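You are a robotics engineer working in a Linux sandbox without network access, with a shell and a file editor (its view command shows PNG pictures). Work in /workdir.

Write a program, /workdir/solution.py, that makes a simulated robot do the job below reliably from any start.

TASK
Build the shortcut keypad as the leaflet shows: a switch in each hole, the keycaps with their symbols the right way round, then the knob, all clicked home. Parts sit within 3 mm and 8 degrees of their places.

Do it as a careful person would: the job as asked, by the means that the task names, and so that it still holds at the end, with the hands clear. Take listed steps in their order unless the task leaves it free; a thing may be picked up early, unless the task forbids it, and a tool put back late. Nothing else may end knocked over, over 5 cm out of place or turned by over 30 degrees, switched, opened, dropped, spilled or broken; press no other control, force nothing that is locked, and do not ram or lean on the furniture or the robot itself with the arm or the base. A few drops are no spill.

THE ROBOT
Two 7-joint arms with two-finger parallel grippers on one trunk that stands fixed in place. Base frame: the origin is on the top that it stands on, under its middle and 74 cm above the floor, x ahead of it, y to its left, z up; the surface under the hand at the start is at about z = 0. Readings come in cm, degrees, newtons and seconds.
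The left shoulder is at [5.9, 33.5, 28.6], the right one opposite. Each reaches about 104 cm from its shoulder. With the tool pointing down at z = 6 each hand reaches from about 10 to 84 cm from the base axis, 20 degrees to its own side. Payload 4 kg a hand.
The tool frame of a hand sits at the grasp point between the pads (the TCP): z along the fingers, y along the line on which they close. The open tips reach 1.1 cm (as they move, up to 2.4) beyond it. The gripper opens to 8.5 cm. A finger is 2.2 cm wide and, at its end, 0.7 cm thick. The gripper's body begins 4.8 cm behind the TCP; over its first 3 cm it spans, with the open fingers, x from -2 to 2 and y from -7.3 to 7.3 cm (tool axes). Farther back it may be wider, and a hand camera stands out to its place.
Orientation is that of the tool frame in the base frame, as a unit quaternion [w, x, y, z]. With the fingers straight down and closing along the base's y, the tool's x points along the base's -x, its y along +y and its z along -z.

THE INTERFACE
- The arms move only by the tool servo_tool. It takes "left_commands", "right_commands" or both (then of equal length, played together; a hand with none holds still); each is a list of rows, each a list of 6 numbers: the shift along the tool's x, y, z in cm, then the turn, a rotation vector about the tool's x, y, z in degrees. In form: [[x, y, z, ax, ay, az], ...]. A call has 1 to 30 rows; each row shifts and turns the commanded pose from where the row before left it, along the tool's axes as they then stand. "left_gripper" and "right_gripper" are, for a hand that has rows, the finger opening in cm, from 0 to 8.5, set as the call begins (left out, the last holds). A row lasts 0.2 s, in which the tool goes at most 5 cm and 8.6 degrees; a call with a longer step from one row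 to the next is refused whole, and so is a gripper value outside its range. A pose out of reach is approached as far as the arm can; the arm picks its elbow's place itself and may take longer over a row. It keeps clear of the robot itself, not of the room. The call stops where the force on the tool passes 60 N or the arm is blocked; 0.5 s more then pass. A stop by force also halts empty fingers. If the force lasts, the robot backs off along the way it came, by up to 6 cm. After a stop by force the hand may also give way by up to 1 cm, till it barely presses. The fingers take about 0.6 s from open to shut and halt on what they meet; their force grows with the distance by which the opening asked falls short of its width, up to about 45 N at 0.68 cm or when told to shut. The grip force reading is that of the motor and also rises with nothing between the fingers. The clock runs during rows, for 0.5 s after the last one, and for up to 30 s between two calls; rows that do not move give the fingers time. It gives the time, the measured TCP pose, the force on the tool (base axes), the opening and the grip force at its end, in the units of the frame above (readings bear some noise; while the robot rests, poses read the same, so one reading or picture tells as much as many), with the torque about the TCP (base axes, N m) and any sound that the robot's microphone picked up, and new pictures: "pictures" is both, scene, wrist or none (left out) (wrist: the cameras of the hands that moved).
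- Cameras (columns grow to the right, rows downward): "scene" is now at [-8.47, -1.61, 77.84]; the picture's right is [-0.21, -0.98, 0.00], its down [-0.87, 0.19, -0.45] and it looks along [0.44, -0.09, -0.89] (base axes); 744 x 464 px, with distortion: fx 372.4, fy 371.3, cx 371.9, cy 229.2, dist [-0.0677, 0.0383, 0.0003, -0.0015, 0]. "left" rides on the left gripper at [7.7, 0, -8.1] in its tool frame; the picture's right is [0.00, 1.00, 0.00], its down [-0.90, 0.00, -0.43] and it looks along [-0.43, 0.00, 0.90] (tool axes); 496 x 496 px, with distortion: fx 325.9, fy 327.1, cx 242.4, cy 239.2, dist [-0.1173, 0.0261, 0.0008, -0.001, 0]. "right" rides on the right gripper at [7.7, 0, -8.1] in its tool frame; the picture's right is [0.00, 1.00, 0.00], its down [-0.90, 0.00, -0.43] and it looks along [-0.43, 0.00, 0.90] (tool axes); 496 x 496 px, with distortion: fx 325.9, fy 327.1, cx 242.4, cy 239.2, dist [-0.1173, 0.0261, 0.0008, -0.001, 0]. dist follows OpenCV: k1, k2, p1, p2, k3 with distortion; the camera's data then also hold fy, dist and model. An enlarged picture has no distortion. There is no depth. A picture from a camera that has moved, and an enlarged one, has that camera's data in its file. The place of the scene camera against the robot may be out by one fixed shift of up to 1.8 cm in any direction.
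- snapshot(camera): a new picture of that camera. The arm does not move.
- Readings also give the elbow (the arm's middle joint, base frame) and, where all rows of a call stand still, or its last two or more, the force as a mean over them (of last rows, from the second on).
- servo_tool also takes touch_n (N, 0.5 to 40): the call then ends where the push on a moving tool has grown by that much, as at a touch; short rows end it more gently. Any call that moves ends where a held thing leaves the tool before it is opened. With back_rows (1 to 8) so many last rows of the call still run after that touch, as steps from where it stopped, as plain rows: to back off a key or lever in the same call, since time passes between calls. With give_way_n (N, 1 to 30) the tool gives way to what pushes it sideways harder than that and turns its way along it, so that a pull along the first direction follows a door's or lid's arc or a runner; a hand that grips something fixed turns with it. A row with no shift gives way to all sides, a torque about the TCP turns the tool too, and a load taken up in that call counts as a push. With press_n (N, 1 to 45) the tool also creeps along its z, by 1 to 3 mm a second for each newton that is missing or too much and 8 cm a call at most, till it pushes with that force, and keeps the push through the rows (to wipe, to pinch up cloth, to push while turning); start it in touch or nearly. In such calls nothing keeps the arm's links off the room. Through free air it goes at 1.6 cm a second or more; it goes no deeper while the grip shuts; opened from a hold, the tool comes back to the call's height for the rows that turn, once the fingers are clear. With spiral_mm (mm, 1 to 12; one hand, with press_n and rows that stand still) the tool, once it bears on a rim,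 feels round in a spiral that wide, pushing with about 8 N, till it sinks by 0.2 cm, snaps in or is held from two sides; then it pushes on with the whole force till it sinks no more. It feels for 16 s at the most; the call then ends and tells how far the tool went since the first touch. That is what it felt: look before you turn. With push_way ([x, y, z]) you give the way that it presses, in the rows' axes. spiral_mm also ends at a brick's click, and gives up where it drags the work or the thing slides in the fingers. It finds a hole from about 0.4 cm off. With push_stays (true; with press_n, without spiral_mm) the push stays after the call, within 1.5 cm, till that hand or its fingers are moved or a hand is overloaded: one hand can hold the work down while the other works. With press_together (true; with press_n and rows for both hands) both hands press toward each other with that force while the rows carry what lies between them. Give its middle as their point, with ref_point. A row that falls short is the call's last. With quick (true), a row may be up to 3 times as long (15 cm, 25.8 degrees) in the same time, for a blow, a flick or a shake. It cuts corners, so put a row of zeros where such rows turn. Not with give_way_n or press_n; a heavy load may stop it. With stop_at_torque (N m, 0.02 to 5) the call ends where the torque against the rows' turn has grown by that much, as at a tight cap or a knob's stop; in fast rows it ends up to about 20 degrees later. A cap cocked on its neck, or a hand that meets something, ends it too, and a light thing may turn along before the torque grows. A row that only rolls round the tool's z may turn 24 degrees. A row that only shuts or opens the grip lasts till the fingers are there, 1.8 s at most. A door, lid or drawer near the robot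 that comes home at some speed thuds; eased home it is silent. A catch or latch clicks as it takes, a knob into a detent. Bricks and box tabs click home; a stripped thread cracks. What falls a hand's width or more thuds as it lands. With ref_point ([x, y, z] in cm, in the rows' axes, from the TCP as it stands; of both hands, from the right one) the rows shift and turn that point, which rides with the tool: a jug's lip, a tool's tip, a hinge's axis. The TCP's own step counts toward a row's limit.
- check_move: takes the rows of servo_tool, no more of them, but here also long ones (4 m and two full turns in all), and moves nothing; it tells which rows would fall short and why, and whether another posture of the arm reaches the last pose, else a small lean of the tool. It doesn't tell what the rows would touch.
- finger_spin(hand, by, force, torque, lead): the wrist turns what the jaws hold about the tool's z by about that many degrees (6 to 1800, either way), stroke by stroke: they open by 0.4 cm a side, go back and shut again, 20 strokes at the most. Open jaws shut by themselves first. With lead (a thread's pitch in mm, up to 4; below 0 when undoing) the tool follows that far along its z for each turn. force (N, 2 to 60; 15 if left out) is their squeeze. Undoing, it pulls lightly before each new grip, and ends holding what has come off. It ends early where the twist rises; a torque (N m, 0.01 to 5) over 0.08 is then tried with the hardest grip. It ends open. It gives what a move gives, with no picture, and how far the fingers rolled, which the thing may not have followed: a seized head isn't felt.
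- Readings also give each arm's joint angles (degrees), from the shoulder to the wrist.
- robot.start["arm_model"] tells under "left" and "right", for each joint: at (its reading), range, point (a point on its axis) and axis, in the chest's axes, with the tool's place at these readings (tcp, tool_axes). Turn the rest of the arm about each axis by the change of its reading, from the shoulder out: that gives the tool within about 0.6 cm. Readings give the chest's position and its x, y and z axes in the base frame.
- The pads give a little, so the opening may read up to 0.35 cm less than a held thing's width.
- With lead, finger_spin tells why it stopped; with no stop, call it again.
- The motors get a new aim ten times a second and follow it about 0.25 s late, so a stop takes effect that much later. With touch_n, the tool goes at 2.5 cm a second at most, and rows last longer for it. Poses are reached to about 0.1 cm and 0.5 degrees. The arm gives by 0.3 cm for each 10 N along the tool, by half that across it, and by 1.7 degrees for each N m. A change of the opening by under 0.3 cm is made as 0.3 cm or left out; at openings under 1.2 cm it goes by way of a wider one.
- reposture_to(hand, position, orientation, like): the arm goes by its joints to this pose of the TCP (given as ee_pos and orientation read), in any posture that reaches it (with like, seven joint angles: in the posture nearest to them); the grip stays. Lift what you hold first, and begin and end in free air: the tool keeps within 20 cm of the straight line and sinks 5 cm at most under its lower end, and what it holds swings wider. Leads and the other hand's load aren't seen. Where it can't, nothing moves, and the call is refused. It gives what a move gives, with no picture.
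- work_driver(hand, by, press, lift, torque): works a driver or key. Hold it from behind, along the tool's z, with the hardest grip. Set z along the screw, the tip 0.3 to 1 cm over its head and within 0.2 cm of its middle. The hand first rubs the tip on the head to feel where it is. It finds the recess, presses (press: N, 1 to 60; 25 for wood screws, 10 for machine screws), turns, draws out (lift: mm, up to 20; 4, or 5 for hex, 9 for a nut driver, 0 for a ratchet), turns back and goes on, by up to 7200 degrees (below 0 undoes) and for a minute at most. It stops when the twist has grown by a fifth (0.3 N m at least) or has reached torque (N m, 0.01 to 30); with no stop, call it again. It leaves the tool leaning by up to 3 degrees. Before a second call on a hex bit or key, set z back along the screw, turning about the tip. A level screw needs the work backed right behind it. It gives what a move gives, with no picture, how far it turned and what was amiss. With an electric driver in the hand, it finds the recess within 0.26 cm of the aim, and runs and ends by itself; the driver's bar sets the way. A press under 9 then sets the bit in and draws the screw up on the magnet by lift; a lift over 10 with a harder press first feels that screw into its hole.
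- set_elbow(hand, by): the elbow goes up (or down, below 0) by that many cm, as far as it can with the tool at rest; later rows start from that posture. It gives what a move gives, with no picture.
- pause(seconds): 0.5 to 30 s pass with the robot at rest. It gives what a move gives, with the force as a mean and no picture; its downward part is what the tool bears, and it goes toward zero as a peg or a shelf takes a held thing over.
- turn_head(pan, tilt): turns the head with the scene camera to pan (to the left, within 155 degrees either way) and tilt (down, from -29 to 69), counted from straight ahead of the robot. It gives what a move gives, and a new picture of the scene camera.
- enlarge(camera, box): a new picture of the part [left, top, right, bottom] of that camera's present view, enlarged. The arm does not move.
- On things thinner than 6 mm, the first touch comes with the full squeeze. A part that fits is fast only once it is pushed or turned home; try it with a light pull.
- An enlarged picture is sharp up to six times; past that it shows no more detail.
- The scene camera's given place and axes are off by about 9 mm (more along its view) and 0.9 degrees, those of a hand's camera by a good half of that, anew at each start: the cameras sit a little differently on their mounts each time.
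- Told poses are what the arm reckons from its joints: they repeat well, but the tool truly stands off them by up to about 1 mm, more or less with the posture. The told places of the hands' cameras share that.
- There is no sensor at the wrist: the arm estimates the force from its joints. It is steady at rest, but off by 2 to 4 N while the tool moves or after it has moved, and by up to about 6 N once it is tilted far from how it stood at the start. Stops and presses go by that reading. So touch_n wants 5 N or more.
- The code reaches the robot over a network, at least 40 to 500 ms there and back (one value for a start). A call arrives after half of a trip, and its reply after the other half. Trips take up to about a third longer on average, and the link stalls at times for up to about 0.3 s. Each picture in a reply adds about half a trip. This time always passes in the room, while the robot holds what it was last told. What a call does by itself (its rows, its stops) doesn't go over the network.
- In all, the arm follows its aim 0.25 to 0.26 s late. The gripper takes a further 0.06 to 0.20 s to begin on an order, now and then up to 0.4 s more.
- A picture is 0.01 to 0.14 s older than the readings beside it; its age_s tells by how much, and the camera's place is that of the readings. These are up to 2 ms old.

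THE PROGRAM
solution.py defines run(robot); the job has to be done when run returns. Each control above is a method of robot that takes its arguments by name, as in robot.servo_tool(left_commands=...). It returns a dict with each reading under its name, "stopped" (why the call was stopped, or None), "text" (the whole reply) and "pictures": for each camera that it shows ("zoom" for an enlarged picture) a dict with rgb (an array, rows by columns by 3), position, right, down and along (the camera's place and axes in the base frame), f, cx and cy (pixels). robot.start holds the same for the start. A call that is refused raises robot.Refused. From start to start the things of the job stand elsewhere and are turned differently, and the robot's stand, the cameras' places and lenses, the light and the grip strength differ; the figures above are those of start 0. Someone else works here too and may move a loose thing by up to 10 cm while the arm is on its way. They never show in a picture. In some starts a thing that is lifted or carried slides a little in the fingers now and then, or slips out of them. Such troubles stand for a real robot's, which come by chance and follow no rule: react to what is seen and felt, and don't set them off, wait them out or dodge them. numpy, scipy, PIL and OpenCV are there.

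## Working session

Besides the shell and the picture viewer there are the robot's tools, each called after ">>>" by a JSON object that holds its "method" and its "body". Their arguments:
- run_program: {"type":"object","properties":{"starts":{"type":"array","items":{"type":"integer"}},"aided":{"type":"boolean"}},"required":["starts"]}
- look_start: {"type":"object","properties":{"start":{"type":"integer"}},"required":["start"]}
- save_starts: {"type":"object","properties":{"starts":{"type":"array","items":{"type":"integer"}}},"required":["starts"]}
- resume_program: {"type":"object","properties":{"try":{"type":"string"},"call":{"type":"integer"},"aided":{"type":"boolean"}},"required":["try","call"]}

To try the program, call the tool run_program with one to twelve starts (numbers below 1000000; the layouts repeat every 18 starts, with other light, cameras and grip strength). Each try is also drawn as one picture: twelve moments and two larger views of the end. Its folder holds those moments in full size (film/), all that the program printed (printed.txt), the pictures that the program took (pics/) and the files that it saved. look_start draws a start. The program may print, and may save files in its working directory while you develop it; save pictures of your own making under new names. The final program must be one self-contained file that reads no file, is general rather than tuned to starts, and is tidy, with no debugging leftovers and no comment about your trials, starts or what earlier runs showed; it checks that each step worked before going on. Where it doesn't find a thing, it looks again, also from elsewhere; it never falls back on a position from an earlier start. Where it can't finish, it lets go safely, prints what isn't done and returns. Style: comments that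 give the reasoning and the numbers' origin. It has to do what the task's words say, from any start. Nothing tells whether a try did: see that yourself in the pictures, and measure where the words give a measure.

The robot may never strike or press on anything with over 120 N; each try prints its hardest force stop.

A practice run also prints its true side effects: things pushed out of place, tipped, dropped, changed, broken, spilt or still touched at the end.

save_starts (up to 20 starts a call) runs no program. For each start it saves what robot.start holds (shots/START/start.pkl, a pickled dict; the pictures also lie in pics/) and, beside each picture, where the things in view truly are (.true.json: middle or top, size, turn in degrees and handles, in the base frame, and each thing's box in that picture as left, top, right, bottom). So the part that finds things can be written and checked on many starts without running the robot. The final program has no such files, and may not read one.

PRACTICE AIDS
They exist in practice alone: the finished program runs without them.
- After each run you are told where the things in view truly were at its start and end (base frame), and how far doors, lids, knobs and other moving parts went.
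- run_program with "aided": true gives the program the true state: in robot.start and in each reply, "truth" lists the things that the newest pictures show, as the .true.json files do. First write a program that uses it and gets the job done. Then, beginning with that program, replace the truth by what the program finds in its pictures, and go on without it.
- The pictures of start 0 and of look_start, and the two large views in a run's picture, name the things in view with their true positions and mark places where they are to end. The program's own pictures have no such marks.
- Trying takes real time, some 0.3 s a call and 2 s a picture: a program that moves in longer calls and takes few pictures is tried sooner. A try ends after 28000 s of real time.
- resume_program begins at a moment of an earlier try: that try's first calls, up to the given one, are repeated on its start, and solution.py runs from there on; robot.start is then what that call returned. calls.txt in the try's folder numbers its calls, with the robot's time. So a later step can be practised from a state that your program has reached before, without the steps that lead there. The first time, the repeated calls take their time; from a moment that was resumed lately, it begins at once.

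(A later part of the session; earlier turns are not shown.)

```bash
cd /workdir && sed -n 1,520p solution.py
```

```text
"""Builds the shortcut keypad: nine switches, then nine keycaps, then the knob.

All things are known by their shape, so one small ray caster serves to recognise them, to
fit their edges to a picture and to keep the hands clear of them. The scene camera finds
things roughly; each hand's camera is calibrated on the keypad, and then measures every part
before it is gripped, and the held part and the keypad together before the two are joined.

Lengths are in cm, angles in degrees, forces in N. A pose is a 4 x 4 matrix, in the base frame
unless its name says otherwise.
"""
import contextlib
import copy
import functools
import itertools
from dataclasses import dataclass

import cv2
import numpy as np
from scipy.optimize import least_squares, minimize
from scipy.spatial.transform import Rotation


# ------------------------------------------------------------------------------------ poses

def frame(position=(0, 0, 0), yaw=0.0, pitch=0.0, roll=0.0):
    """A pose that is turned about z by yaw, then about its own x by roll and y by pitch."""
    cz, cx, cy = np.cos(np.radians([yaw, roll, pitch]))
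    sz, sx, sy = np.sin(np.radians([yaw, roll, pitch]))
    pose = np.eye(4)
    pose[:3, :3] = [[cz * cy - sz * sx * sy, -sz * cx, cz * sy + sz * sx * cy],
                    [sz * cy + cz * sx * sy, cz * cx, sz * sy - cz * sx * cy],
                    [-cx * sy, sx, cx * cy]]
    pose[:3, 3] = position
    return pose


def angles_of(pose):
    """The yaw, pitch and roll that frame() takes."""
    return np.degrees([np.arctan2(-pose[0, 1], pose[1, 1]), np.arctan2(-pose[2, 0], pose[2, 2]),
                       np.arcsin(np.clip(pose[2, 1], -1, 1))])


def yaw_of(pose):
    return angles_of(pose)[0]


def nudge(change):
    """The pose for six numbers: x, y, z, yaw, pitch, roll."""
    return frame(change[:3], *change[3:6])


def shifted(pose, shift):
    return frame(shift) @ pose


def raised(pose, by):
    return shifted(pose, (0, 0, by))


def inverse(pose):
    back = np.eye(4)
    back[:3, :3] = pose[:3, :3].T
    back[:3, 3] = -pose[:3, :3].T @ pose[:3, 3]
    return back


def apply(pose, points):
    return np.asarray(points, float) @ pose[:3, :3].T + pose[:3, 3]


def unit(vectors):
    return vectors / (np.linalg.norm(vectors, axis=-1, keepdims=True) + 1e-12)


def wrap(angle, period=360.0):
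    return (angle + period / 2) % period - period / 2


def apart(one, other):
    """The distance of two poses, as seen from above."""
    return float(np.linalg.norm(one[:2, 3] - other[:2, 3]))


def turn_between(one, other):
    """The rotation vector, in the axes of one, that turns it into the other."""
    return Rotation.from_matrix(one[:3, :3].T @ other[:3, :3]).as_rotvec(degrees=True)


def tilt_of(pose):
    return float(np.degrees(np.arccos(np.clip(pose[2, 2], -1, 1))))


# ----------------------------------------------------------------------------------- shapes

class Solid:
    """A convex solid of one colour, lofted through rings: (anticlockwise outline, height)."""

    def __init__(self, colour, *rings):
        self.colour = np.array(colour, float) * np.ones(3)
        loops = np.array([np.c_[outline, np.full(len(outline), z)] for outline, z in rings])
        onward = np.roll(loops, -1, axis=1)
        sides = unit(np.cross(onward[:-1] - loops[:-1], loops[1:] - loops[:-1])).reshape(-1, 3)
        self.normals = np.vstack([[0, 0, -1], [0, 0, 1], sides])
        self.corners = loops.reshape(-1, 3)
        self.offsets = (self.corners @ self.normals.T).max(axis=0)
        around = np.stack([loops, onward], axis=2)
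        upward = np.stack([loops[:-1], loops[1:]], axis=2)
        printed = rings[-1][1] - rings[0][1] < 0.02
        self.edges = around[-1] if printed else np.vstack([*around, *upward])

    def moved(self, shift):
        other = copy.copy(self)
        other.corners, other.edges = self.corners + shift, self.edges + shift
        other.offsets = self.offsets + self.normals @ shift
        return other

    def distance(self, points):
        """A lower bound of the distance of each point; below zero inside."""
        return (points @ self.normals.T - self.offsets).max(axis=-1)


def rectangle(x0, x1, y0, y1):
    (x0, x1), (y0, y1) = sorted((x0, x1)), sorted((y0, y1))
    return np.array([[x0, y0], [x1, y0], [x1, y1], [x0, y1]], float)


def oblong(half_x, half_y):
    return rectangle(-half_x, half_x, -half_y, half_y)


def square(half):
    return oblong(half, half)


def disc(radius, sides=24):
    angle = np.arange(sides) * 2 * np.pi / sides
    return radius * np.c_[np.cos(angle), np.sin(angle)]


def prism(colour, outline, bottom, top):
    return Solid(colour, (outline, bottom), (outline, top))


def printed_on(colour, outline, height):
    return prism(colour, np.array(outline, float), height, height + 0.003)


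def edge_points(shape, spacing, ends=False):
    """Points along all edges of a shape (a list of solids), and the edge's direction at each."""
    points, directions = [], []
    for start, end in np.vstack([solid.edges for solid in shape]):
        count = int(np.linalg.norm(end - start) / spacing + 0.5)
        at = np.linspace(0, 1, count + 2) if ends else (np.arange(count) + 0.5) / max(count, 1)
        points.append(start + at[:, None] * (end - start))
        directions.append(np.tile(unit(end - start), (len(at), 1)))
    return np.vstack(points), np.vstack(directions)


def cast(bodies, eye, targets):
    """What the rays from the eye through the targets meet first among bodies: (shape, pose).

    Gives for each ray the index of the body (-1 for none), its colour and normal there, and
    the distance as a share of that to the target.
    """
    rays = targets - eye
    nearness = np.zeros(len(rays))
    which = np.full(len(rays), -1)
    colour, normal = np.zeros((2, len(rays), 3))
    for index, (shape, pose) in enumerate(bodies):
        origin = apply(inverse(pose), eye)
        local = (rays @ pose[:3, :3]).T
        for solid in shape:
            room = solid.offsets - solid.normals @ origin
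            facing = np.flatnonzero(room < 0)
            if len(facing) in (0, len(room)):
                continue
            # One over the distance at which each ray crosses each face's plane.
            crossing = (solid.normals / (room[:, None] + 1e-12)) @ local
            entry = crossing[facing].min(axis=0)
            hit = np.flatnonzero(entry > np.maximum(crossing[room >= 0].max(axis=0), nearness))
            face = facing[crossing[facing][:, hit].argmin(axis=0)]
            nearness[hit], which[hit], colour[hit] = entry[hit], index, solid.colour
            normal[hit] = solid.normals[face] @ pose[:3, :3].T
    return which, colour, normal, 1 / np.maximum(nearness, 1e-6)


# ------------------------------------------------------------------------------- the things
# Sizes were measured in enlarged pictures from several sides, to about 0.01 cm. Colours are
# relative to the white of the symbols. Each part stands on z = 0 of its own frame.

WHITE, BLACK, STEM_RED = 0.97, 0.2, (0.78, 0.26, 0.25)
PLATE_GREY = np.array([0.73, 0.76, 0.78])


@dataclass(eq=False)
class Kind:
    """A kind of part."""
    name: str
    shape: list
    symmetry: int       # in so many turns about its axis it looks the same
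    width: float        # between the pads
    height: float
    grip: float         # height of the fingertips, so that the pads lie on its straight sides
    grip_range: tuple   # heights of the fingertips with which it can still be put in
    meets: float        # height of its foot over the plate where it meets its hole or post
    seat: float         # and where it is home
    rests: tuple        # other tilts at which it can lie on a flat top


def keycap(name, colour, symmetry, *symbol, ink=WHITE):
    """The symbol is drawn as it stands on the finished keypad, seen from above."""
    shape = [Solid(colour, (square(0.9), 0), (square(0.9), 0.4), (square(0.748), 1.265))]
    shape += [printed_on(ink, outline, 1.265) for outline in symbol]
    shape += [printed_on(0.6 * np.array(colour), square(0.25), -0.003)]
    return Kind(name + " keycap", shape, symmetry, width=1.8, height=1.265, grip=0.08,
                grip_range=(-0.55, 0.5), meets=1.03, seat=0.66, rests=(96, 180))


ARROW = (np.array([[-0.47, -0.025], [0.47, -0.025], [0, 0.49]]),
         rectangle(-0.15, 0.15, -0.46, -0.02))
CAPS = [
    keycap("red", (0.73, 0.21, 0.20), 4, disc(0.4)),
    keycap("green", (0.26, 0.53, 0.30), 1, [[-0.305, -0.43], [0.44, 0], [-0.305, 0.43]]),
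    keycap("yellow", (0.95, 0.82, 0.20), 2, rectangle(-0.34, -0.1, -0.39, 0.39),
           rectangle(0.1, 0.34, -0.39, 0.39), ink=BLACK),
    keycap("black", (BLACK,) * 3, 4, square(0.35)),
    keycap("blue", (0.21, 0.37, 0.68), 1, *ARROW),
    keycap("white", (WHITE,) * 3, 2, oblong(0.43, 0.122), ink=BLACK),
    keycap("orange", (0.91, 0.49, 0.20), 4, oblong(0.435, 0.125), oblong(0.125, 0.435)),
    keycap("purple", (0.41, 0.29, 0.59), 4, disc(0.49, 4)),
    keycap("teal", (0.21, 0.54, 0.56), 1, *[-outline for outline in ARROW]),
]
# The pads' flat faces begin 0.12 cm above the fingertips. A switch is gripped between its
# flange and its sloping top, from which a hard grip would squeeze it out.
SWITCH = Kind("switch", [
    Solid(0.24, (square(0.63), 0), (square(0.7), 0.08), (square(0.7), 0.5)),
    prism(0.24, square(0.78), 0.5, 0.59),
    Solid(WHITE, (square(0.724), 0.59), (square(0.724), 0.88), (square(0.594), 1.14)),
    printed_on(STEM_RED, square(0.354), 1.14),
    prism(STEM_RED, oblong(0.204, 0.069), 1.14, 1.534),
    prism(STEM_RED, oblong(0.069, 0.204), 1.14, 1.534),
], 4, width=1.45, height=1.53, grip=0.58, grip_range=(0.45, 0.95), meets=0.0, seat=-0.5,
    rests=(79, 99, 116, 137, 180))
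KNOB = Kind("knob", [
    Solid(BLACK, (disc(1.0), 0), (disc(1.0), 1.6), (disc(0.9), 1.7)),
    printed_on((0.77, 0.81, 0.83), disc(0.8), 1.7),
    printed_on(0.1, disc(0.31, 12), -0.003),
], 360, width=2.0, height=1.7, grip=0.45, grip_range=(-0.2, 1.3), meets=1.3, seat=0.3,
    rests=(90, 180))
KINDS = [SWITCH, *CAPS, KNOB]

# The keypad's frame lies in the middle of its plate, x to the right and y up as in the
# leaflet's view "from above", which has the row of five on top and the knob below right.
PLATE_HEIGHT = 1.6
PLATE_HALF = (7.2, 4.2)
HOLES = [(2.4 * column, 1.7) for column in range(-2, 3)]
HOLES += [(2.4 * column, -1.7) for column in range(-2, 2)]
SHAFT = (5.3, -1.7)
SCREWS = square(1) * (6.6, 3.6)
CASE = prism(0.3, oblong(7.1, 4.1), -PLATE_HEIGHT, -0.55)
PLATE = [prism(PLATE_GREY, oblong(*PLATE_HALF), -0.55, 0),
         *[printed_on(0.28, disc(0.215, 12) + screw, 0) for screw in SCREWS]]
PLATE_FITTINGS = [*[printed_on((0.18, 0.31, 0.25), square(0.75) + hole, 0) for hole in HOLES],
                  prism(0.7, disc(0.55, 6) + SHAFT, 0, 0.3),
                  prism(0.7, disc(0.3, 12) + SHAFT, 0.3, 1.3)]
# The leaflet's steps in their order: the switches of the row of five and of the row of four,
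# the keycaps in reading order, the knob.
STEPS = [(SWITCH, hole) for hole in HOLES] + list(zip(CAPS, HOLES)) + [(KNOB, SHAFT)]

# The leaflet, an A3 sheet, leans back on its stand. Its frame lies in the middle of its lower
# edge, x along that edge and y up the sheet.
SHEET_WIDTH, SHEET_HEIGHT, SHEET_LEAN = 42.0, 29.7, 30.0


def leaflet_print():
    """The leaflet's light and dark in cells of 0.25 cm: title, numbers and ten drawings."""
    marks = [(1.0, 12.3, 0.5, 2.6, 0.55)]
    spans = [(8.9, 13.1)] * 4 + [(9.5, 15.9)] + [(20.8, 28.4)] * 3 + [(21.0, 25.4)] * 2
    greys = [0.45, 0.75, 0.75, 0.75, 0.72, 0.72, 0.7, 0.7, 0.5, 0.5]
    for panel, (span, grey) in enumerate(zip(spans, greys)):
        left, top = 0.7 + 8.15 * (panel % 5), 3.0 + 13.3 * (panel // 5)
        marks.append((left + 0.4, left + 7.7, *span, grey))
        if panel < 8:
            marks.append((left, left + 1.4, top, top + 2.4, 0.4))
            marks.append((left + 4.8, left + 7.7, top, top + 2.4, 0.7))
    sheet = np.ones((int(4 * SHEET_HEIGHT), int(4 * SHEET_WIDTH)), np.float32)
    for *box, grey in marks:
        left, right, top, bottom = (round(4 * value) for value in box)
        sheet[top:bottom, left:right] = grey
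    return sheet


def fingertip(gap):
    """How far the tips reach beyond the TCP at an opening; measured against the bench."""
    return float(np.interp(gap, (0, 2.0, 2.6, 3.5, 6.0, 8.5), (2.34, 2.34, 2.32, 2.24, 1.85, 1.1)))


def finger_shape(gap):
    """Pads, finger joints and links in the tool frame, as the hand's camera shows them."""
    tip, shape = fingertip(gap), []
    for side in (-1, 1):
        def ring(half_x, inner, outer, z):
            return rectangle(-half_x, half_x, side * inner, side * outer), z
        pad = gap / 2 + 0.02
        shape += [prism(BLACK, ring(1.12, pad, pad + 0.75, 0)[0], tip - 3.9, tip),
                  Solid(BLACK, ring(0.8, pad + 0.1, pad + 2.3, tip - 3.9),
                        ring(0.8, pad + 0.1, pad + 1.4, tip - 1.2)),
                  Solid(BLACK, ring(2.0, 0.3, 7.3, -8.0), ring(2.0, pad * 0.5, pad + 4.6, -4.0),
                        ring(2.0, pad, pad + 2.9, tip - 3.6))]
    return shape


# The gripper's body, the wrist and the camera, in the tool frame. The wrist is 9.2 cm thick.
WRIST_SHAPE = [prism(WHITE, disc(4.7, 12), -36, -8), prism(BLACK, oblong(3.0, 4.3), -8, -4.8),
               prism(WHITE, rectangle(0, 9.7, -4.6, 4.6), -18, -7.2)]


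# ----------------------------------------------------------------------------------- vision

class Camera:
    """One of the robot's cameras, with what has been learnt about it."""

    def __init__(self, robot, name):
        self.robot, self.name = robot, name
        self.mount = np.eye(4)      # its true pose in its told frame
        self.zero = 0.0             # the told height at which the bench truly lies
        self.tint = np.ones(3)      # its colour cast
        self.white = 255.0          # the level at which it shows a white top

    def view(self):
        return View(self.robot.snapshot(camera=self.name)["pictures"][self.name], self)

    def close_up(self, guide, point, radius):
        """An enlarged view of the place where a plain one, the guide, shows that point."""
        share = np.clip(2 * radius / guide.pixel_size(point) / guide.size[1], 1 / 6, 1)
        size = (share * guide.size).astype(int)
        corner = np.clip(guide.project(point) - size / 2, 0, guide.size - size).astype(int)
        reply = self.robot.enlarge(camera=self.name, box=np.r_[corner, corner + size].tolist())
        return View(reply["pictures"]["zoom"], self)


class View:
    """A picture with its camera. blockers are the bodies that are known to be in the way."""

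    def __init__(self, picture, camera, blockers=()):
        self.picture = picture
        self.tint, self.white = camera.tint.astype(np.float32), camera.white
        self.image = np.asarray(picture["rgb"], np.float32) / self.tint
        self.size = np.array(self.image.shape[1::-1])
        self.focal = np.array([picture["f"], picture.get("fy", picture["f"])], float)
        self.centre = np.array([picture["cx"], picture["cy"]], float)
        self.distortion = picture.get("dist")
        self.told = raised(frame(picture["position"]), -camera.zero)
        axes = np.column_stack([picture[axis] for axis in ("right", "down", "along")])
        self.told[:3, :3] = Rotation.from_matrix(axes).as_matrix()
        self.pose = self.told @ camera.mount
        self.eye = self.pose[:3, 3]
        self.blockers = list(blockers)
        self.blurred = {}

    def remounted(self, mount):
        other = copy.copy(self)
        other.pose = self.told @ mount
        other.eye = other.pose[:3, 3]
        return other

    def project(self, points, camera=None):
        local = apply(inverse(self.pose if camera is None else camera), points)
        # The lens model holds only near the field of view, so what lies far outside is clipped.
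        slope = np.clip(local[..., :2] / np.maximum(local[..., 2:], 1e-3), -1.5, 1.5)
        if self.distortion is not None:
            k1, k2, p1, p2, k3 = self.distortion
            x, y = slope[..., 0], slope[..., 1]
            r2 = x * x + y * y
            radial = 1 + r2 * (k1 + r2 * (k2 + r2 * k3))
            slope = np.stack([x * radial + 2 * p1 * x * y + p2 * (r2 + 2 * x * x),
                              y * radial + 2 * p2 * x * y + p1 * (r2 + 2 * y * y)], axis=-1)
        return slope * self.focal + self.centre

    def inside(self, pixels, border=0.0):
        return ((pixels >= border) & (pixels <= self.size - 1 - border)).all(axis=-1)

    def pixel_size(self, point):
        return float(np.linalg.norm(point - self.eye) / self.focal[0])

    def at_height(self, points, height):
        """Where the rays through the points are at that height."""
        rays = points - self.eye
        return self.eye + rays * (height - self.eye[2]) / rays[..., 2:]

    def at_pixels(self, pixels, blur=0.5, smooth=cv2.INTER_LINEAR):
        """Colours at a two-dimensional array of pixel places."""
        blur = max(0.5, round(2 * blur) / 2)
        if blur not in self.blurred:
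            self.blurred[blur] = cv2.GaussianBlur(self.image, (0, 0), blur)
        return cv2.remap(self.blurred[blur], pixels.astype(np.float32), None, smooth,
                         borderMode=cv2.BORDER_REPLICATE)

    def at_grid(self, grid):
        """Colours at a regular grid of points, and which of them are in the picture."""
        pixels = self.project(grid)
        step = np.linalg.norm(grid[0, 1] - grid[0, 0]) / self.pixel_size(grid.mean(axis=(0, 1)))
        return self.at_pixels(pixels, 0.35 * step), self.inside(pixels)


def plane_grid(pose, half_x, half_y, step):
    """Points on the x-y plane of a pose; columns run along x and rows along y."""
    x, y = np.meshgrid(*[np.arange(-round(half / step), round(half / step) + 1) * step
                         for half in (half_x, half_y)])
    return apply(pose, np.dstack([x, y, np.zeros_like(x)]))


def facing(eye, point):
    """A pose at the point whose x-y plane faces the eye."""
    pose = frame(point)
    pose[:3, 2] = unit(point - eye)
    pose[:3, 0] = unit(np.cross(pose[:3, 2], (0.01, 0.02, 1)))
    pose[:3, 1] = np.cross(pose[:3, 2], pose[:3, 0])
    return pose


def render(bodies, eye, grid):
    """The bodies' colours along the rays through a grid, and which body each ray meets."""
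    which, colour, normal, _ = cast(bodies, eye, grid.reshape(-1, 3))
    lit = colour * (0.58 + 0.42 * np.maximum(normal[:, 2:], 0))   # the light comes from above
    return lit.reshape(grid.shape).astype(np.float32), which.reshape(grid.shape[:2])


def likeness(view, shape, pose):
    """The correlation of the picture with the shape drawn at that pose, 1 at best."""
    corners = apply(pose, np.vstack([solid.corners for solid in shape]))
    middle = (corners.min(axis=0) + corners.max(axis=0)) / 2
    radius = np.linalg.norm(corners - middle, axis=1).max()
    grid = plane_grid(facing(view.eye, middle), radius, radius, radius / 45)
    drawn, which = render([(shape, pose), *view.blockers], view.eye, grid)
    seen, visible = view.at_grid(grid)
    use = cv2.erode(((which == 0) & visible).astype(np.uint8), np.ones((3, 3))) > 0
    if use.sum() < 200:
        return 0.0
    return float(np.corrcoef(cv2.GaussianBlur(drawn, (0, 0), 0.6)[use].ravel(),
                             seen[use].ravel())[0, 1])


def visible_edges(view, shape, pose):
    """Points on the edges that the shape shows (in its frame), with their pixels and the
    directions along the edges in the picture."""
    pixel = view.pixel_size(pose[:3, 3])
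    points, directions = edge_points(shape, 3 * pixel)
    world, along = apply(pose, points), directions @ pose[:3, :3].T
    sideways = unit(np.cross(world - view.eye, along)) * pixel
    # Rays to both sides tell whether the point shows as one clean step between two faces.
    probes = np.concatenate([world + k * sideways for k in (-2.4, -0.6, 0.6, 2.4)])
    which, colour, normal, depth = (
        values.reshape(4, len(points), *values.shape[1:])
        for values in cast([(shape, pose), *view.blockers], view.eye, probes))

    def alike(i, j):
        return ((which[i] == which[j]) & (np.abs(colour[i] - colour[j]).sum(axis=1) < 0.05)
                & (np.linalg.norm(normal[i] - normal[j], axis=1) < 0.6))

    behind = (depth - 1) * view.focal[0] * pixel
    own = ((np.abs(behind[1:3]) < 6 * pixel) & (which[1:3] == 0)).any(axis=0)
    uncovered = ((which <= 0) | (behind > 0.5)).all(axis=0)
    use = own & uncovered & alike(0, 1) & alike(2, 3) & ~alike(1, 2)
    pixels = view.project(world[use])
    return points[use], pixels, unit(view.project(world[use] + 0.01 * along[use]) - pixels)


def slide_onto_edges(view, shape, pose, half):
    """Shifts a shape sideways, by up to half cm, to where most of its edges meet edges of the
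    picture. Steps in brightness count by their ratio, so that shade makes no difference."""
    _, pixels, tangent = visible_edges(view, shape, pose)
    if not len(pixels):
        return pose
    soft = cv2.GaussianBlur(np.log(view.image + 15), (0, 0), 1.5)
    slopes = [cv2.Sobel(soft, -1, *order) / 8 for order in ((1, 0), (0, 1))]
    places = plane_grid(pose, half, half, 2 * view.pixel_size(pose[:3, 3])).reshape(-1, 3)
    trial = (pixels + (view.project(places) - view.project(pose[:3, 3]))[:, None]).astype(np.float32)
    slope_x, slope_y = (cv2.remap(slope, trial, None, cv2.INTER_NEAREST) for slope in slopes)
    across = np.linalg.norm(slope_y * tangent[:, :1] - slope_x * tangent[:, 1:], axis=2)
    best = places[np.minimum(across, 0.05).sum(axis=1).argmax()]
    return shifted(pose, best - pose[:3, 3])


def match_edges(view, shape, pose, reach):
    """Pairs points on the shape's visible edges with the edges of the picture.

    Gives the points (in the shape's frame), the pixels where their edges were found within
    reach pixels, the directions across the edges, and weights that are 0 where none was found.
    """
    points, pixels, tangent = visible_edges(view, shape, pose)
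    inside = view.inside(pixels, reach + 3)
    points, pixels, tangent = points[inside], pixels[inside], tangent[inside]
    if not len(points):
        return points, pixels, pixels, np.zeros(0)
    across = tangent[:, ::-1] * (-1, 1)
    offsets = np.arange(-reach - 1, reach + 1.01, 0.25)
    line = pixels[:, None] + offsets[:, None] * across[:, None]
    profile = sum(view.at_pixels(line + k * tangent[:, None], 0.5, cv2.INTER_CUBIC)
                  for k in (-1, 0, 1)) / 3
    slope = np.linalg.norm(profile[:, 4:] - profile[:, :-4], axis=2)
    before, here, after = slope[:, :-2], slope[:, 1:-1], slope[:, 2:]
    offsets = offsets[3:-3]
    peaks = np.where((here >= before) & (here > after), here, 0)
    best = (np.arange(len(points)), (peaks / (1 + (offsets / reach) ** 2)).argmax(axis=1))
    bend = np.minimum(before[best] - 2 * here[best] + after[best], -1e-6)
    offset = offsets[best[1]] + 0.25 * np.clip((before[best] - after[best]) / (2 * bend), -1, 1)
    weight = np.clip((peaks[best] - 3) / 12, 0, 1)     # the grain makes slopes of about 3 levels
    return points, pixels + offset[:, None] * across, across, weight


def fit_edges(view, shape, pose, spread, reaches=(4, 2.5, 1.5)):
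    """Moves a shape till its edges lie on those of the picture.

    spread is the doubt about the given pose: x, y, z, yaw, pitch, roll in its own frame. Gives
    the new pose and the share of its edges that the picture confirms.
    """
    spread = np.maximum(spread, 1e-4)
    change, support = np.zeros(6), 0.0
    for reach in reaches:
```

```bash
cd /workdir && sed -n 520,1050p solution.py
```

```text
    for reach in reaches:
        points, found, across, weight = match_edges(view, shape, pose @ nudge(change), reach)
        if weight.sum() < 8:
            return pose, 0.0

        def misses(trial):
            return ((view.project(apply(pose @ nudge(trial), points)) - found) * across).sum(axis=1)

        for _ in range(4):
            miss = misses(change)
            slopes = np.array([(misses(change + 1e-3 * axis) - miss) / 1e-3 for axis in np.eye(6)])
            trusted = slopes * weight / (1 + (4 * miss / reach) ** 2)
            change = change - np.linalg.solve(trusted @ slopes.T + np.diag(spread ** -2),
                                              trusted @ miss + change / spread ** 2)
        # Edges are found to a pixel, and the shapes are known to 0.02 cm.
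        close = np.abs(misses(change)) < max(0.8, 0.025 / view.pixel_size(pose[:3, 3]))
        support = float(np.mean((weight > 0.15) & close))
    return pose @ nudge(change), support


def local_peaks(values, window, least):
    """The (row, column) of the values that are the greatest in their window, greatest first."""
    tops = (values >= cv2.dilate(values, np.ones((window, window), np.uint8))) & (values > least)
    kept = []
    for peak in np.argwhere(tops)[np.argsort(-values[tops])]:
        if all(np.abs(peak - other).max() > window // 2 for other in kept):
            kept.append(peak)
    return [tuple(peak) for peak in kept]


# -------------------------------------------------------------------------- finding things

def keypad_shape(fitted):
    """The keypad with the parts of the given steps on it."""
    shape = PLATE + [CASE] + PLATE_FITTINGS
    for kind, place in fitted:
        shape = shape + [solid.moved((*place, kind.seat)) for solid in kind.shape]
    return shape


def fit_keypad(view, pose, fitted, spread, reaches=(5, 3, 1.5)):
    """Fits the plate's outline and screws, which stay in sight whatever is on the keypad."""
    with_parts = copy.copy(view)
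    with_parts.blockers = view.blockers + [(keypad_shape(fitted)[len(PLATE) + 1:], pose)]
    return fit_edges(with_parts, PLATE, pose, spread, reaches)


def measure_keypad(view, pose, fitted):
    """The keypad's exact pose, if the view shows it within 0.5 cm of the given one, or None."""
    closely, whole = (0.3, 0.3, 0.1, 2, 0, 0), keypad_shape(fitted)
    # Little of the plate's ends may be in sight, so the holes and keys settle the place along it.
    rough = slide_onto_edges(view, whole, frame((*pose[:2, 3], PLATE_HEIGHT), yaw_of(pose)), 0.5)
    fits = []
    # An end of the plate shows two edges close together, and a fit can lock onto the wrong one.
    for along in (-0.15, 0, 0.15):
        pose, overall = fit_edges(view, whole, rough @ frame((along, 0, 0)), closely)
        fits.append((*fit_keypad(view, pose, fitted, closely, (2.5, 1.5)), overall))
    pose, support, overall = max(fits, key=lambda fit: fit[1] + fit[2])
    return pose if support > 0.75 and overall > 0.55 else None


def find_keypad(view, around, half, fitted, spread=(1, 1, 0, 5, 0, 0), yaw=None, rises=(0,)):
    """The keypad's pose within half cm of a point at the plate's height, or None.

    If a yaw is given, the keypad has turned less than a quarter turn from it. rises are the
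    errors of that height that are tried.
    """
    step = 0.2
    grid = plane_grid(frame(around), half + 9, half + 9, step)
    top, visible = view.at_grid(grid)
    visible &= render(view.blockers, view.eye, grid)[1] < 0
    visible = cv2.erode(visible.astype(np.uint8), np.ones((5, 5)))
    top = np.log(top + 20)
    slope_x, slope_y = (cv2.Sobel(top, -1, *order) / 8 for order in ((1, 0), (0, 1)))
    best, best_yaw = np.zeros((2, *visible.shape), np.float32)
    for angle in np.arange(-90, 90, 3) + (yaw or 0):
        # Looks for a rectangle of edges with the blank rim of the plate inside it.
        score, turn = 0, frame(yaw=angle)[:2, :2]
        for axis in (0, 1):
            edge = np.linalg.norm(slope_x * turn[0, axis] + slope_y * turn[1, axis], axis=2)
            edge = np.minimum(edge / 0.08, 1).astype(np.float32) * visible
            stencil = np.zeros((91, 91), np.float32)
            run = np.arange(0.3 - PLATE_HALF[1 - axis], PLATE_HALF[1 - axis] - 0.2, step)
            for side, (inset, vote) in itertools.product((-1, 1), ((0, 1), (0.7, -0.7))):
                line = (np.outer(run, turn[:, 1 - axis])
                        + side * (PLATE_HALF[axis] - inset) * turn[:, axis])
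                column, row = np.round(line / step + 45).astype(int).T
                np.add.at(stencil, (row, column), vote / len(run) / 4)
            score = score + cv2.filter2D(edge, -1, stencil, borderType=cv2.BORDER_CONSTANT)
        best_yaw[score > best] = angle
        best = np.maximum(best, score)
    shape, found = keypad_shape(fitted), []
    flips = (0, 180) if yaw is None else (0,)
    for peak, flip, rise in itertools.product(local_peaks(best, 7, 0.15)[:6], flips, rises):
        pose = frame(view.at_height(grid[peak], around[2] + rise), best_yaw[peak] + flip)
        pose = fit_keypad(view, pose, fitted, spread, (7, 4, 2.5, 1.5))[0]
        found.append((likeness(view, shape, pose), pose))
    score, pose = max(found, key=lambda entry: entry[0], default=(0, None))
    return pose if score > 0.5 else None


def white_of(view, keypad):
    """The colour in which the picture would show white, from the grey rim of the plate."""
    rim = [[(x, y, 0) for x in np.arange(-5.5, 5.6, 0.5) for y in (-3.9, 3.3, 3.9)]]
    grey = np.median(view.at_pixels(view.project(apply(keypad, rim)))[0], axis=0)
    return grey * view.tint / PLATE_GREY


def calibrate(camera, sightings, keypad, doubt):
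    """Sets the camera's mount and tint by views of the bare keypad: (view, pose fitted in it).

    doubt is that about the keypad's x, y and yaw. Gives the keypad's better pose, and the
    share of its edges that the views then confirm.
    """
    # The plate's outline looks the same after half a turn.
    sightings = [(view, pose @ frame(yaw=0 if pose[:2, 0] @ keypad[:2, 0] > 0 else 180))
                 for view, pose in sightings]
    # The mounts are told to be off by about a centimetre and a degree at most.
    change, spread = np.zeros(9), np.r_[np.ones(6), doubt]

    def placed(trial):
        return keypad @ frame((trial[6], trial[7], 0), trial[8])

    def misses(trial, view, points, found, across):
        pixels = view.project(apply(placed(trial), points), view.told @ nudge(trial))
        return ((pixels - found) * across).sum(axis=1)

    def all_misses(trial):
        return np.concatenate([trial / spread] + [
            misses(trial, *match) * weight * 10 / len(weight) ** 0.5 for *match, weight in matches])

    for reach in (1.5, 6, 3, 2.5):
        matches = [(view, *match_edges(view, PLATE, pose, reach)) for view, pose in sightings]
        matches = [match for match in matches if len(match[-1])]
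        change = least_squares(all_misses, change, loss="soft_l1").x
        camera.mount = nudge(change)
        # From here on the edges are sought where all the views together put them.
        sightings = [(view.remounted(camera.mount), placed(change)) for view, _ in sightings]
    support = np.mean([np.mean((np.abs(misses(change, *match)) < 2) & (weight > 0.15))
                       for *match, weight in matches])
    whites = np.array([white_of(*sighting) for sighting in sightings])
    camera.tint = np.median(whites / whites.mean(axis=1, keepdims=True), axis=0)
    camera.white = whites.mean(axis=1).max()
    return placed(change), support


def sheet_pose(x, y, yaw):
    return frame((x, y, 0.2), yaw, roll=90 - SHEET_LEAN)


def find_leaflet(view, keypad):
    """The pose of the leaflet's stand, or None. It is sought facing the keypad, within 55 cm."""
    sheet = leaflet_print()
    bright = view.image.min(axis=2)

    def matcher(cell, blur):
        rows, columns = np.mgrid[3:sheet.shape[0] - 2:cell, 3:sheet.shape[1] - 2:cell]
        points = np.c_[(columns.ravel() + 0.5) / 4 - SHEET_WIDTH / 2,
                       SHEET_HEIGHT - (rows.ravel() + 0.5) / 4, np.zeros(rows.size)]
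        wanted = cv2.GaussianBlur(sheet, (0, 0), 4 * blur)[rows, columns].ravel()
        wanted = unit(wanted - wanted.mean())
        soft = cv2.GaussianBlur(bright, (0, 0), blur / view.pixel_size(keypad[:3, 3]))

        def correlation(pose, shifts):
            pixels = view.project(apply(pose, points) + shifts[:, None]).astype(np.float32)
            seen = cv2.remap(soft, pixels, None, cv2.INTER_LINEAR)
            return unit(seen - seen.mean(axis=1, keepdims=True)) @ wanted
        return correlation

    # The print is matched coarsely at every place and turn, then finely from the best of them.
    rough, tries = matcher(8, 0.8), []
    in_front = plane_grid(frame((0, 30, 0)), 35, 25, 1.5).reshape(-1, 3)
    for yaw in range(0, 360, 5):
        shifts = apply(frame((*keypad[:2, 3], 0), yaw), in_front)
        scores = rough(sheet_pose(0, 0, yaw), shifts)
        tries.append((scores.max(), (*shifts[scores.argmax(), :2], yaw)))
    fine, results = matcher(3, 0.3), []
    for _, start in sorted(tries, reverse=True)[:8]:
        simplex = np.vstack([start, start + np.diag([1.0, 1.0, 3.0])])
        results.append(minimize(lambda place: -fine(sheet_pose(*place), np.zeros((1, 3)))[0], start,
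                                method="Nelder-Mead",
                                options=dict(initial_simplex=simplex, xatol=0.05, fatol=1e-3)))
    best = min(results, key=lambda result: result.fun)
    return frame((*best.x[:2], 0), best.x[2]) if -best.fun > 0.58 else None


# Scores from which a thing counts as a part where one is expected, from which it does so
# anywhere, and from which no other reading is tried. Marks and shadows score under 0.5.
PLAUSIBLE, LIKELY, SURE = 0.58, 0.68, 0.77
# The doubt about a reading's pose: upright on the bench, tipped over, or lying anyhow.
UPRIGHT, TIPPED = (0.2, 0.2, 0.03, 6, 0, 0), (0.1, 0.1, 0.1, 3, 3, 3)
ANYHOW = (0.5, 0.5, 0.5, 12, 12, 12)


@dataclass(eq=False)
class Part:
    """A loose part as last seen. Its kind is None for a thing that is only in the way."""
    kind: Kind
    pose: np.ndarray
    score: float

    @property
    def middle(self):
        return apply(self.pose, (0, 0, self.kind.height / 2 if self.kind else 0.8))


def lowest(shape, pose):
    return min(apply(pose, solid.corners)[:, 2].min() for solid in shape)


def centred(kind, pose):
    """The pose of a part whose middle is at the given one."""
    return pose @ frame((0, 0, -kind.height / 2))


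def on_the_bench(kind, tilts):
    """The poses of a part's middle as it rests at these tilts, at every turn."""
    for tilt in tilts:
        height = -lowest(kind.shape, centred(kind, frame(pitch=tilt)))
        for yaw in range(0, 360 // kind.symmetry if tilt in (0, 180) else 360, 15):
            yield frame((0, 0, height), yaw, tilt)


def every_way(kind, height):
    """Poses of a part's middle that are about 20 degrees apart in all directions."""
    for tilt in range(0, 181, 20):
        for yaw in np.linspace(0, 360, int(1 + 17 * np.sin(np.radians(tilt))), endpoint=False):
            for spin in range(0, 360 // kind.symmetry, 18):
                yield frame((0, 0, height), yaw, tilt) @ frame(yaw=spin)


def same_hue(colours, kind):
    """Whether the colours are within 10 degrees of the kind's, as directions in RGB space."""
    return unit(colours) @ unit(kind.shape[0].colour) > 0.985


def recognise(view, point, ground, kind, postures):
    """Readings of the blot at a point as that kind of part, best first; none for other colours.

    The part is drawn in each posture and slid over the picture. The score is the share of the
    blot's difference from the bare ground, a function of a grid, that the drawing accounts for.
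    """
    step = float(np.clip(view.pixel_size(point), 0.07, 0.1))
    plane = facing(view.eye, point)
    patch, inner = plane_grid(plane, 2.3, 2.3, step), plane_grid(plane, 1.5, 1.5, step)
    seen = view.at_grid(patch)[0]
    if same_hue(seen[np.linalg.norm(patch - point, axis=2) < 1.5], kind).mean() < 0.06:
        return []
    odd = ((seen - ground(patch)) ** 2).sum(axis=2)
    gain = odd - (seen ** 2).sum(axis=2)
    round_blot = (np.linalg.norm(inner - point, axis=2) < 1.5).astype(np.float32)
    blot = cv2.matchTemplate(odd, round_blot, cv2.TM_CCORR).max()
    margin, parts = (len(patch) - len(inner)) // 2, []
    for posture in postures:
        pose = centred(kind, shifted(posture, point - posture[:3, 3]))
        drawn, which = render([(kind.shape, pose)], view.eye, inner)
        mask = (which == 0).astype(np.float32)
        drawn = cv2.GaussianBlur(drawn, (0, 0), 0.7) * (
            mask / (cv2.GaussianBlur(mask, (0, 0), 0.7) + 1e-6))[..., None]
        # The light differs from place to place, but not so much that white passes as black.
        overlap, power = cv2.matchTemplate(seen, drawn, cv2.TM_CCORR), (drawn ** 2).sum()
        light = np.clip(overlap / power, 0.35 * view.white, 1.8 * view.white)
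        score = (cv2.matchTemplate(gain, mask, cv2.TM_CCORR)
                 + light * (2 * overlap - light * power)) / blot
        row, column = np.unravel_index(score.argmax(), score.shape)
        middle = apply(plane, ((column - margin) * step, (row - margin) * step, 0))
        middle = view.at_height(middle, posture[2, 3])
        parts.append(Part(kind, shifted(pose, middle - point), float(score[row, column])))
    return sorted((part for part in parts if part.score > 0.28), key=lambda part: -part.score)


def refine(view, part, spread):
    """The part with its edges fitted, and scored by how well the picture then agrees."""
    shape, pixel = part.kind.shape, view.pixel_size(part.middle)
    reaches = np.maximum(np.array([0.16, 0.1, 0.05]) / pixel, 1.5)
    pose, support = fit_edges(view, shape, part.pose, spread, reaches)
    # The outline says nothing about the symbol's way round.
    turns = [pose @ frame(yaw=yaw) for yaw in range(0, 360 // part.kind.symmetry, 90)]
    scores = [likeness(view, shape, turned) for turned in turns]
    result = Part(part.kind, turns[np.argmax(scores)], (part.score + support + max(scores)) / 3)
    return result


def in_sight(view, point):
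    """Whether a part with its middle there would be in the picture, and mostly uncovered."""
    outline = apply(facing(view.eye, point), np.c_[disc(1.3, 8), np.zeros(8)])
    which, _, _, depth = cast(view.blockers, view.eye, np.vstack([point, outline]))
    hidden = (which >= 0) & (depth < 1 + 1.0 / np.linalg.norm(point - view.eye))
    return not hidden[0] and hidden.sum() <= 3 and view.inside(view.project(outline)).all()


def bare_ground(top):
    """A view from above, in cells of about 0.1 cm, with the small things wiped out."""
    # A median over 5 cm keeps a mat's edges, but not a narrow strip between two mats. Such a
    # strip is restored by medians along lines, 6.4 cm long.
    levels = np.clip(top, 0, 255).astype(np.uint8)
    bare = cv2.medianBlur(levels, 51).astype(np.float32)
    least = 0.4 * np.linalg.norm(top - bare, axis=2)
    padded = np.pad(levels, ((32, 32), (32, 32), (0, 0)), mode="edge")
    for step in disc(8, 16)[:8]:
        starts = np.round(32 + np.outer(range(-4, 5), step)).astype(int)
        line = np.stack([padded[y:y + top.shape[0], x:x + top.shape[1]] for x, y in starts], axis=-1)
        along = np.sort(line, kind="stable")[..., 4]
        miss = np.linalg.norm(top - along, axis=2)
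        bare[miss < least] = along[miss < least]
        least = np.minimum(least, miss)
    return bare


def find_blots(view, around, half, known=(), kind=None):
    """Where the view differs from the bare ground and from the known bodies on it; with a kind,
    only by that kind's hue.

    Gives such points within half cm of a point and at its height, the plainest first, and a
    function that gives the colours that were to be expected at a grid.
    """
    # Seen at a slant, a part covers more ground, and the cells have to grow with it.
    slant = np.linalg.norm(view.eye - around) / (view.eye[2] - around[2])
    step = 0.1 * np.clip(slant / 1.4, 1, 2)
    grid = plane_grid(frame(around), half + 30 * step, half + 30 * step, step)
    top, visible = view.at_grid(grid)
    drawn, which = render(known, view.eye, grid)
    drawn[which < 0] = (np.median(top[which < 0], axis=0) + 1) / 128
    drawn[which >= 0] *= view.white / 128
    drawn = cv2.GaussianBlur(drawn, (0, 0), 0.6)
    # Dividing by the drawing leaves only the light, the ground's pattern and what is unknown.
    bare = bare_ground(top / drawn) * drawn
    if kind is not None:
        # A symbol or a stem, up to 1 cm wide, counts with the hue round it.
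        hued = cv2.dilate(same_hue(top, kind).astype(np.uint8), np.ones((11, 11)))
        other_hue = cv2.erode(hued, np.ones((9, 9))) == 0
        bare[other_hue] = top[other_hue]
    odd = np.linalg.norm(top - bare, axis=2) / (bare.mean(axis=2) + 20)
    heat = cv2.GaussianBlur(np.minimum(odd, 0.7) * visible, (0, 0), 0.55 / step)

    def ground(points):
        cells = (view.at_height(points, around[2]) - grid[0, 0])[..., :2] / step
        return cv2.remap(bare, cells.astype(np.float32), None, cv2.INTER_LINEAR,
                         borderMode=cv2.BORDER_REPLICATE)

    points = [grid[peak] for peak in local_peaks(heat, 19, 0.17)]
    return [point for point in points if np.abs(point - around).max() < half], ground


def find_parts(view, around, half, tipped=None, clutter=(), expected=False):
    """The small things that lie on the bench within half cm of a point, and are in sight.

    Parts are taken to stand upright, but for those of the kind that may have tipped over. On
    its back or side a part is easily confused, so known clutter is never read as one. It can
    also show nothing but a blank face, which is enough if it is expected at that point.
    """
    def refined(readings, spread):
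        # A triangle fits its symbol at three turns; only the outline tells them apart.
        for reading in readings[:4]:
            part = refine(view, reading, spread)
            yield part
            if part.score > 0.85:
                return

    blots, ground = find_blots(view, np.r_[around[:2], 0.8], half)
    parts = []
    for point in (point for point in blots if in_sight(view, point)):
        upright = [recognise(view, point, ground, kind, on_the_bench(kind, [0])) for kind in KINDS]
        upright = sorted(filter(None, upright), key=lambda readings: -readings[0].score)
        options = [part for readings in upright[:2] for part in refined(readings, UPRIGHT)]
        if (tipped and all(part.score < SURE or part.kind is tipped for part in options)
                and all(np.linalg.norm(point - thing.middle) > 1.2 for thing in clutter)):
            # A blank face fits at every turn, and would crowd out the other ways to lie.
            for rest in tipped.rests:
                postures = on_the_bench(tipped, [rest])
                options += refined(recognise(view, point, ground, tipped, postures), TIPPED)
        part = max(options, key=lambda part: part.score, default=None)
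        awaited = expected and part and part.kind is tipped and np.linalg.norm(point - around) < 2.5
        if part is None or part.score < (PLAUSIBLE if awaited else LIKELY):
            part = Part(None, frame((*point[:2], 0)), 0.0)
        parts.append(part)
    # A part and its shadow can make two blots.
    parts.sort(key=lambda part: -part.score)
    return [part for index, part in enumerate(parts)
            if all(np.linalg.norm(part.middle - other.middle) > 1 for other in parts[:index])]


def find_stray(view, kind, keypad, fitted, loose=()):
    """A part of that kind that lies on or against the keypad in any posture, or None.

    Loose parts that are known to be of other kinds are not taken for it.
    """
    hand, built = view.blockers, [(keypad_shape(fitted), keypad)]
    view = copy.copy(view)
    view.blockers = hand + built
    blots, ground = find_blots(view, keypad[:3, 3], 11, built, kind)
    options = []
    for point in blots:
        off_the_plate = (np.abs(apply(inverse(keypad), point)[:2]) - PLATE_HALF).max()
        if off_the_plate > 3.5 or cast(hand, view.eye, point[None])[0] >= 0:
            continue
        # The part's middle is about 0.8 cm over the low or the high things that are seen round it.
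        beside = point + np.c_[disc(0.9, 12), np.zeros(12)]
        which, _, _, depth = cast(built, view.eye, beside)
        floor = np.where(which < 0, 0, view.eye[2] + (point[2] - view.eye[2]) * depth)
        low, high = np.percentile(floor, (20, 70))
        for height in np.linspace(low, high, 1 + int((high - low) / 0.9)) + 0.8:
            middle = view.at_height(point, height)
            readings = recognise(view, middle, ground, kind, every_way(kind, height))
            found = [refine(view, reading, ANYHOW) for reading in readings[:12]]
            options += found
    others = [part.middle for part in loose if part.kind not in (None, kind)]
    options = [part for part in options
               if all(np.linalg.norm(part.middle - other) > 1.3 for other in others)]
    best = max(options, key=lambda part: part.score, default=None)
    return best if best and best.score > PLAUSIBLE else None


# ------------------------------------------------------------------------------------- arms

class Trouble(Exception):
    """A move or a check did not go as planned."""


class Stuck(Exception):
    """The job cannot go on."""


# What is worth another go. The numerical errors are those of a fit to a useless picture.
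MISHAPS = (Trouble, ValueError, np.linalg.LinAlgError, cv2.error)
STILL = [0.0] * 6
# Lengths from the arm model: shoulder to elbow, elbow to wrist, wrist to TCP.
UPPER_ARM, FOREARM, HAND = 42.0, 31.4, 31.0


def tool_pose(position, yaw, tilt=0.0):
    """Fingers down; a tilt swings them toward the side of the camera."""
    return frame(position, yaw, 180 + tilt)


def glide(start, goal, step, bend):
    """Poses from one station to another, at most step cm and bend degrees apart.

    A station is the six numbers of nudge(). Its yaw is not wrapped, so it tells which way round
    the wrist has to turn.
    """
    change = goal - start
    count = int(max(np.linalg.norm(change[:3]) / step, np.linalg.norm(change[3:]) / bend)) + 1
    return [nudge(start + change * share) for share in np.linspace(0, 1, count + 1)]


def rows_along(poses):
    return [np.r_[apply(inverse(one), other[:3, 3]), turn_between(one, other)].tolist()
            for one, other in zip(poses, poses[1:])]


class Arm:
    """One arm with its hand and camera. Its heights count from the bench once it has felt it."""

    def __init__(self, robot, name):
        self.robot, self.name = robot, name
        self.readings = dict(robot.start)
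        model = robot.start["arm_model"][name]
        self.shoulder = np.add(model["point"][1], robot.start["chest position"])
        self.last_joint_sense = np.sign(np.dot(model["axis"][6], -np.array(model["tool_axes"][2])))
        forearm = np.subtract(model["point"][5], model["point"][3])
        self.forearm_sense = np.sign(np.dot(model["axis"][4], forearm))
        self.camera = Camera(robot, name)
        self.asked = self.gap   # the opening that the fingers were last told
        self.load = None        # the kind of part in the fingers, and its pose in the tool frame
        self.clicked = False    # whether a click has been heard since this was last reset
        # The camera rides on the hand, so its first picture shows where a held part will be.
        self.guide = View(robot.start["pictures"][name], self.camera)
        self.held_in_guide = apply(self.pose, (0, 0, 2))
        self.tcp_in_camera = apply(inverse(self.guide.told), self.pose[:3, 3])

    def reading(self, name):
        return self.readings[f"{self.name}_{name}"]

    @property
    def pose(self):
        pose = raised(frame(self.reading("ee_pos")), -self.camera.zero)
        pose[:3, :3] = Rotation.from_quat(np.roll(self.reading("orientation"), -1)).as_matrix()
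        return pose

    @property
    def gap(self):
        return self.reading("finger_gap")

    @property
    def holding(self):
        """Empty fingers reach the opening that they were told; a part keeps them from it."""
        return self.gap > self.asked + 0.15

    def view(self, enlarged=False):
        """A view from the hand's camera; enlarged, it shows what is between the fingertips."""
        self.readings.update(self.robot.pause(seconds=0.5))     # the arm settles after a move
        view = (self.camera.close_up(self.guide, self.held_in_guide, 2.6) if enlarged
                else self.camera.view())
        # The told places of camera and tool differ by a shift of about 0.1 cm that does not turn
        # with the hand, so the camera's place is reckoned from the tool's.
        view.told[:3, 3] = self.pose[:3, 3] - view.told[:3, :3] @ self.tcp_in_camera
        view = view.remounted(self.camera.mount)
        view.blockers = [(finger_shape(self.gap), self.pose)]
        if self.load and not enlarged:
            view.blockers.append((self.load[0].shape, self.pose @ self.load[1]))
        return view

    def bearing(self, pose):
        """The direction from the shoulder to the wrist, as seen from above."""
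        x, y, _ = apply(pose, (0, 0, -HAND)) - self.shoulder
        return float(np.degrees(np.arctan2(y, x)))

    def station(self, pose, yaw_near=None):
        """With the elbow up, the last joint is mid-range when the camera is on the side away
        from the shoulder; the yaw is counted within half a turn of that."""
        if yaw_near is None:
            yaw_near = self.bearing(pose) + 180
        middle = np.array([yaw_near, 180, 0])
        return np.r_[pose[:3, 3], middle + wrap(angles_of(pose) - middle)]

    def here(self):
        """The present station, with the yaw wound as the last joint is."""
        pose, last_joint = self.pose, self.reading("joint angles")[6]
        return self.station(pose, self.bearing(pose) + 180 + self.last_joint_sense * last_joint)

    def elbow_for(self, pose):
        """The highest place of the elbow for that pose of the tool."""
        span = apply(pose, (0, 0, -HAND)) - self.shoulder
        length, along = np.linalg.norm(span), unit(span)
        foot = min((UPPER_ARM ** 2 - FOREARM ** 2 + length ** 2) / (2 * length), UPPER_ARM)
        upward = unit(np.array([0, 0, 1]) - along * along[2])
        return self.shoulder + foot * along + np.sqrt(UPPER_ARM ** 2 - foot ** 2) * upward

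    def strain(self, pose):
        """A cost that grows toward the ends of the arm's reach and of the last joint's range,
```

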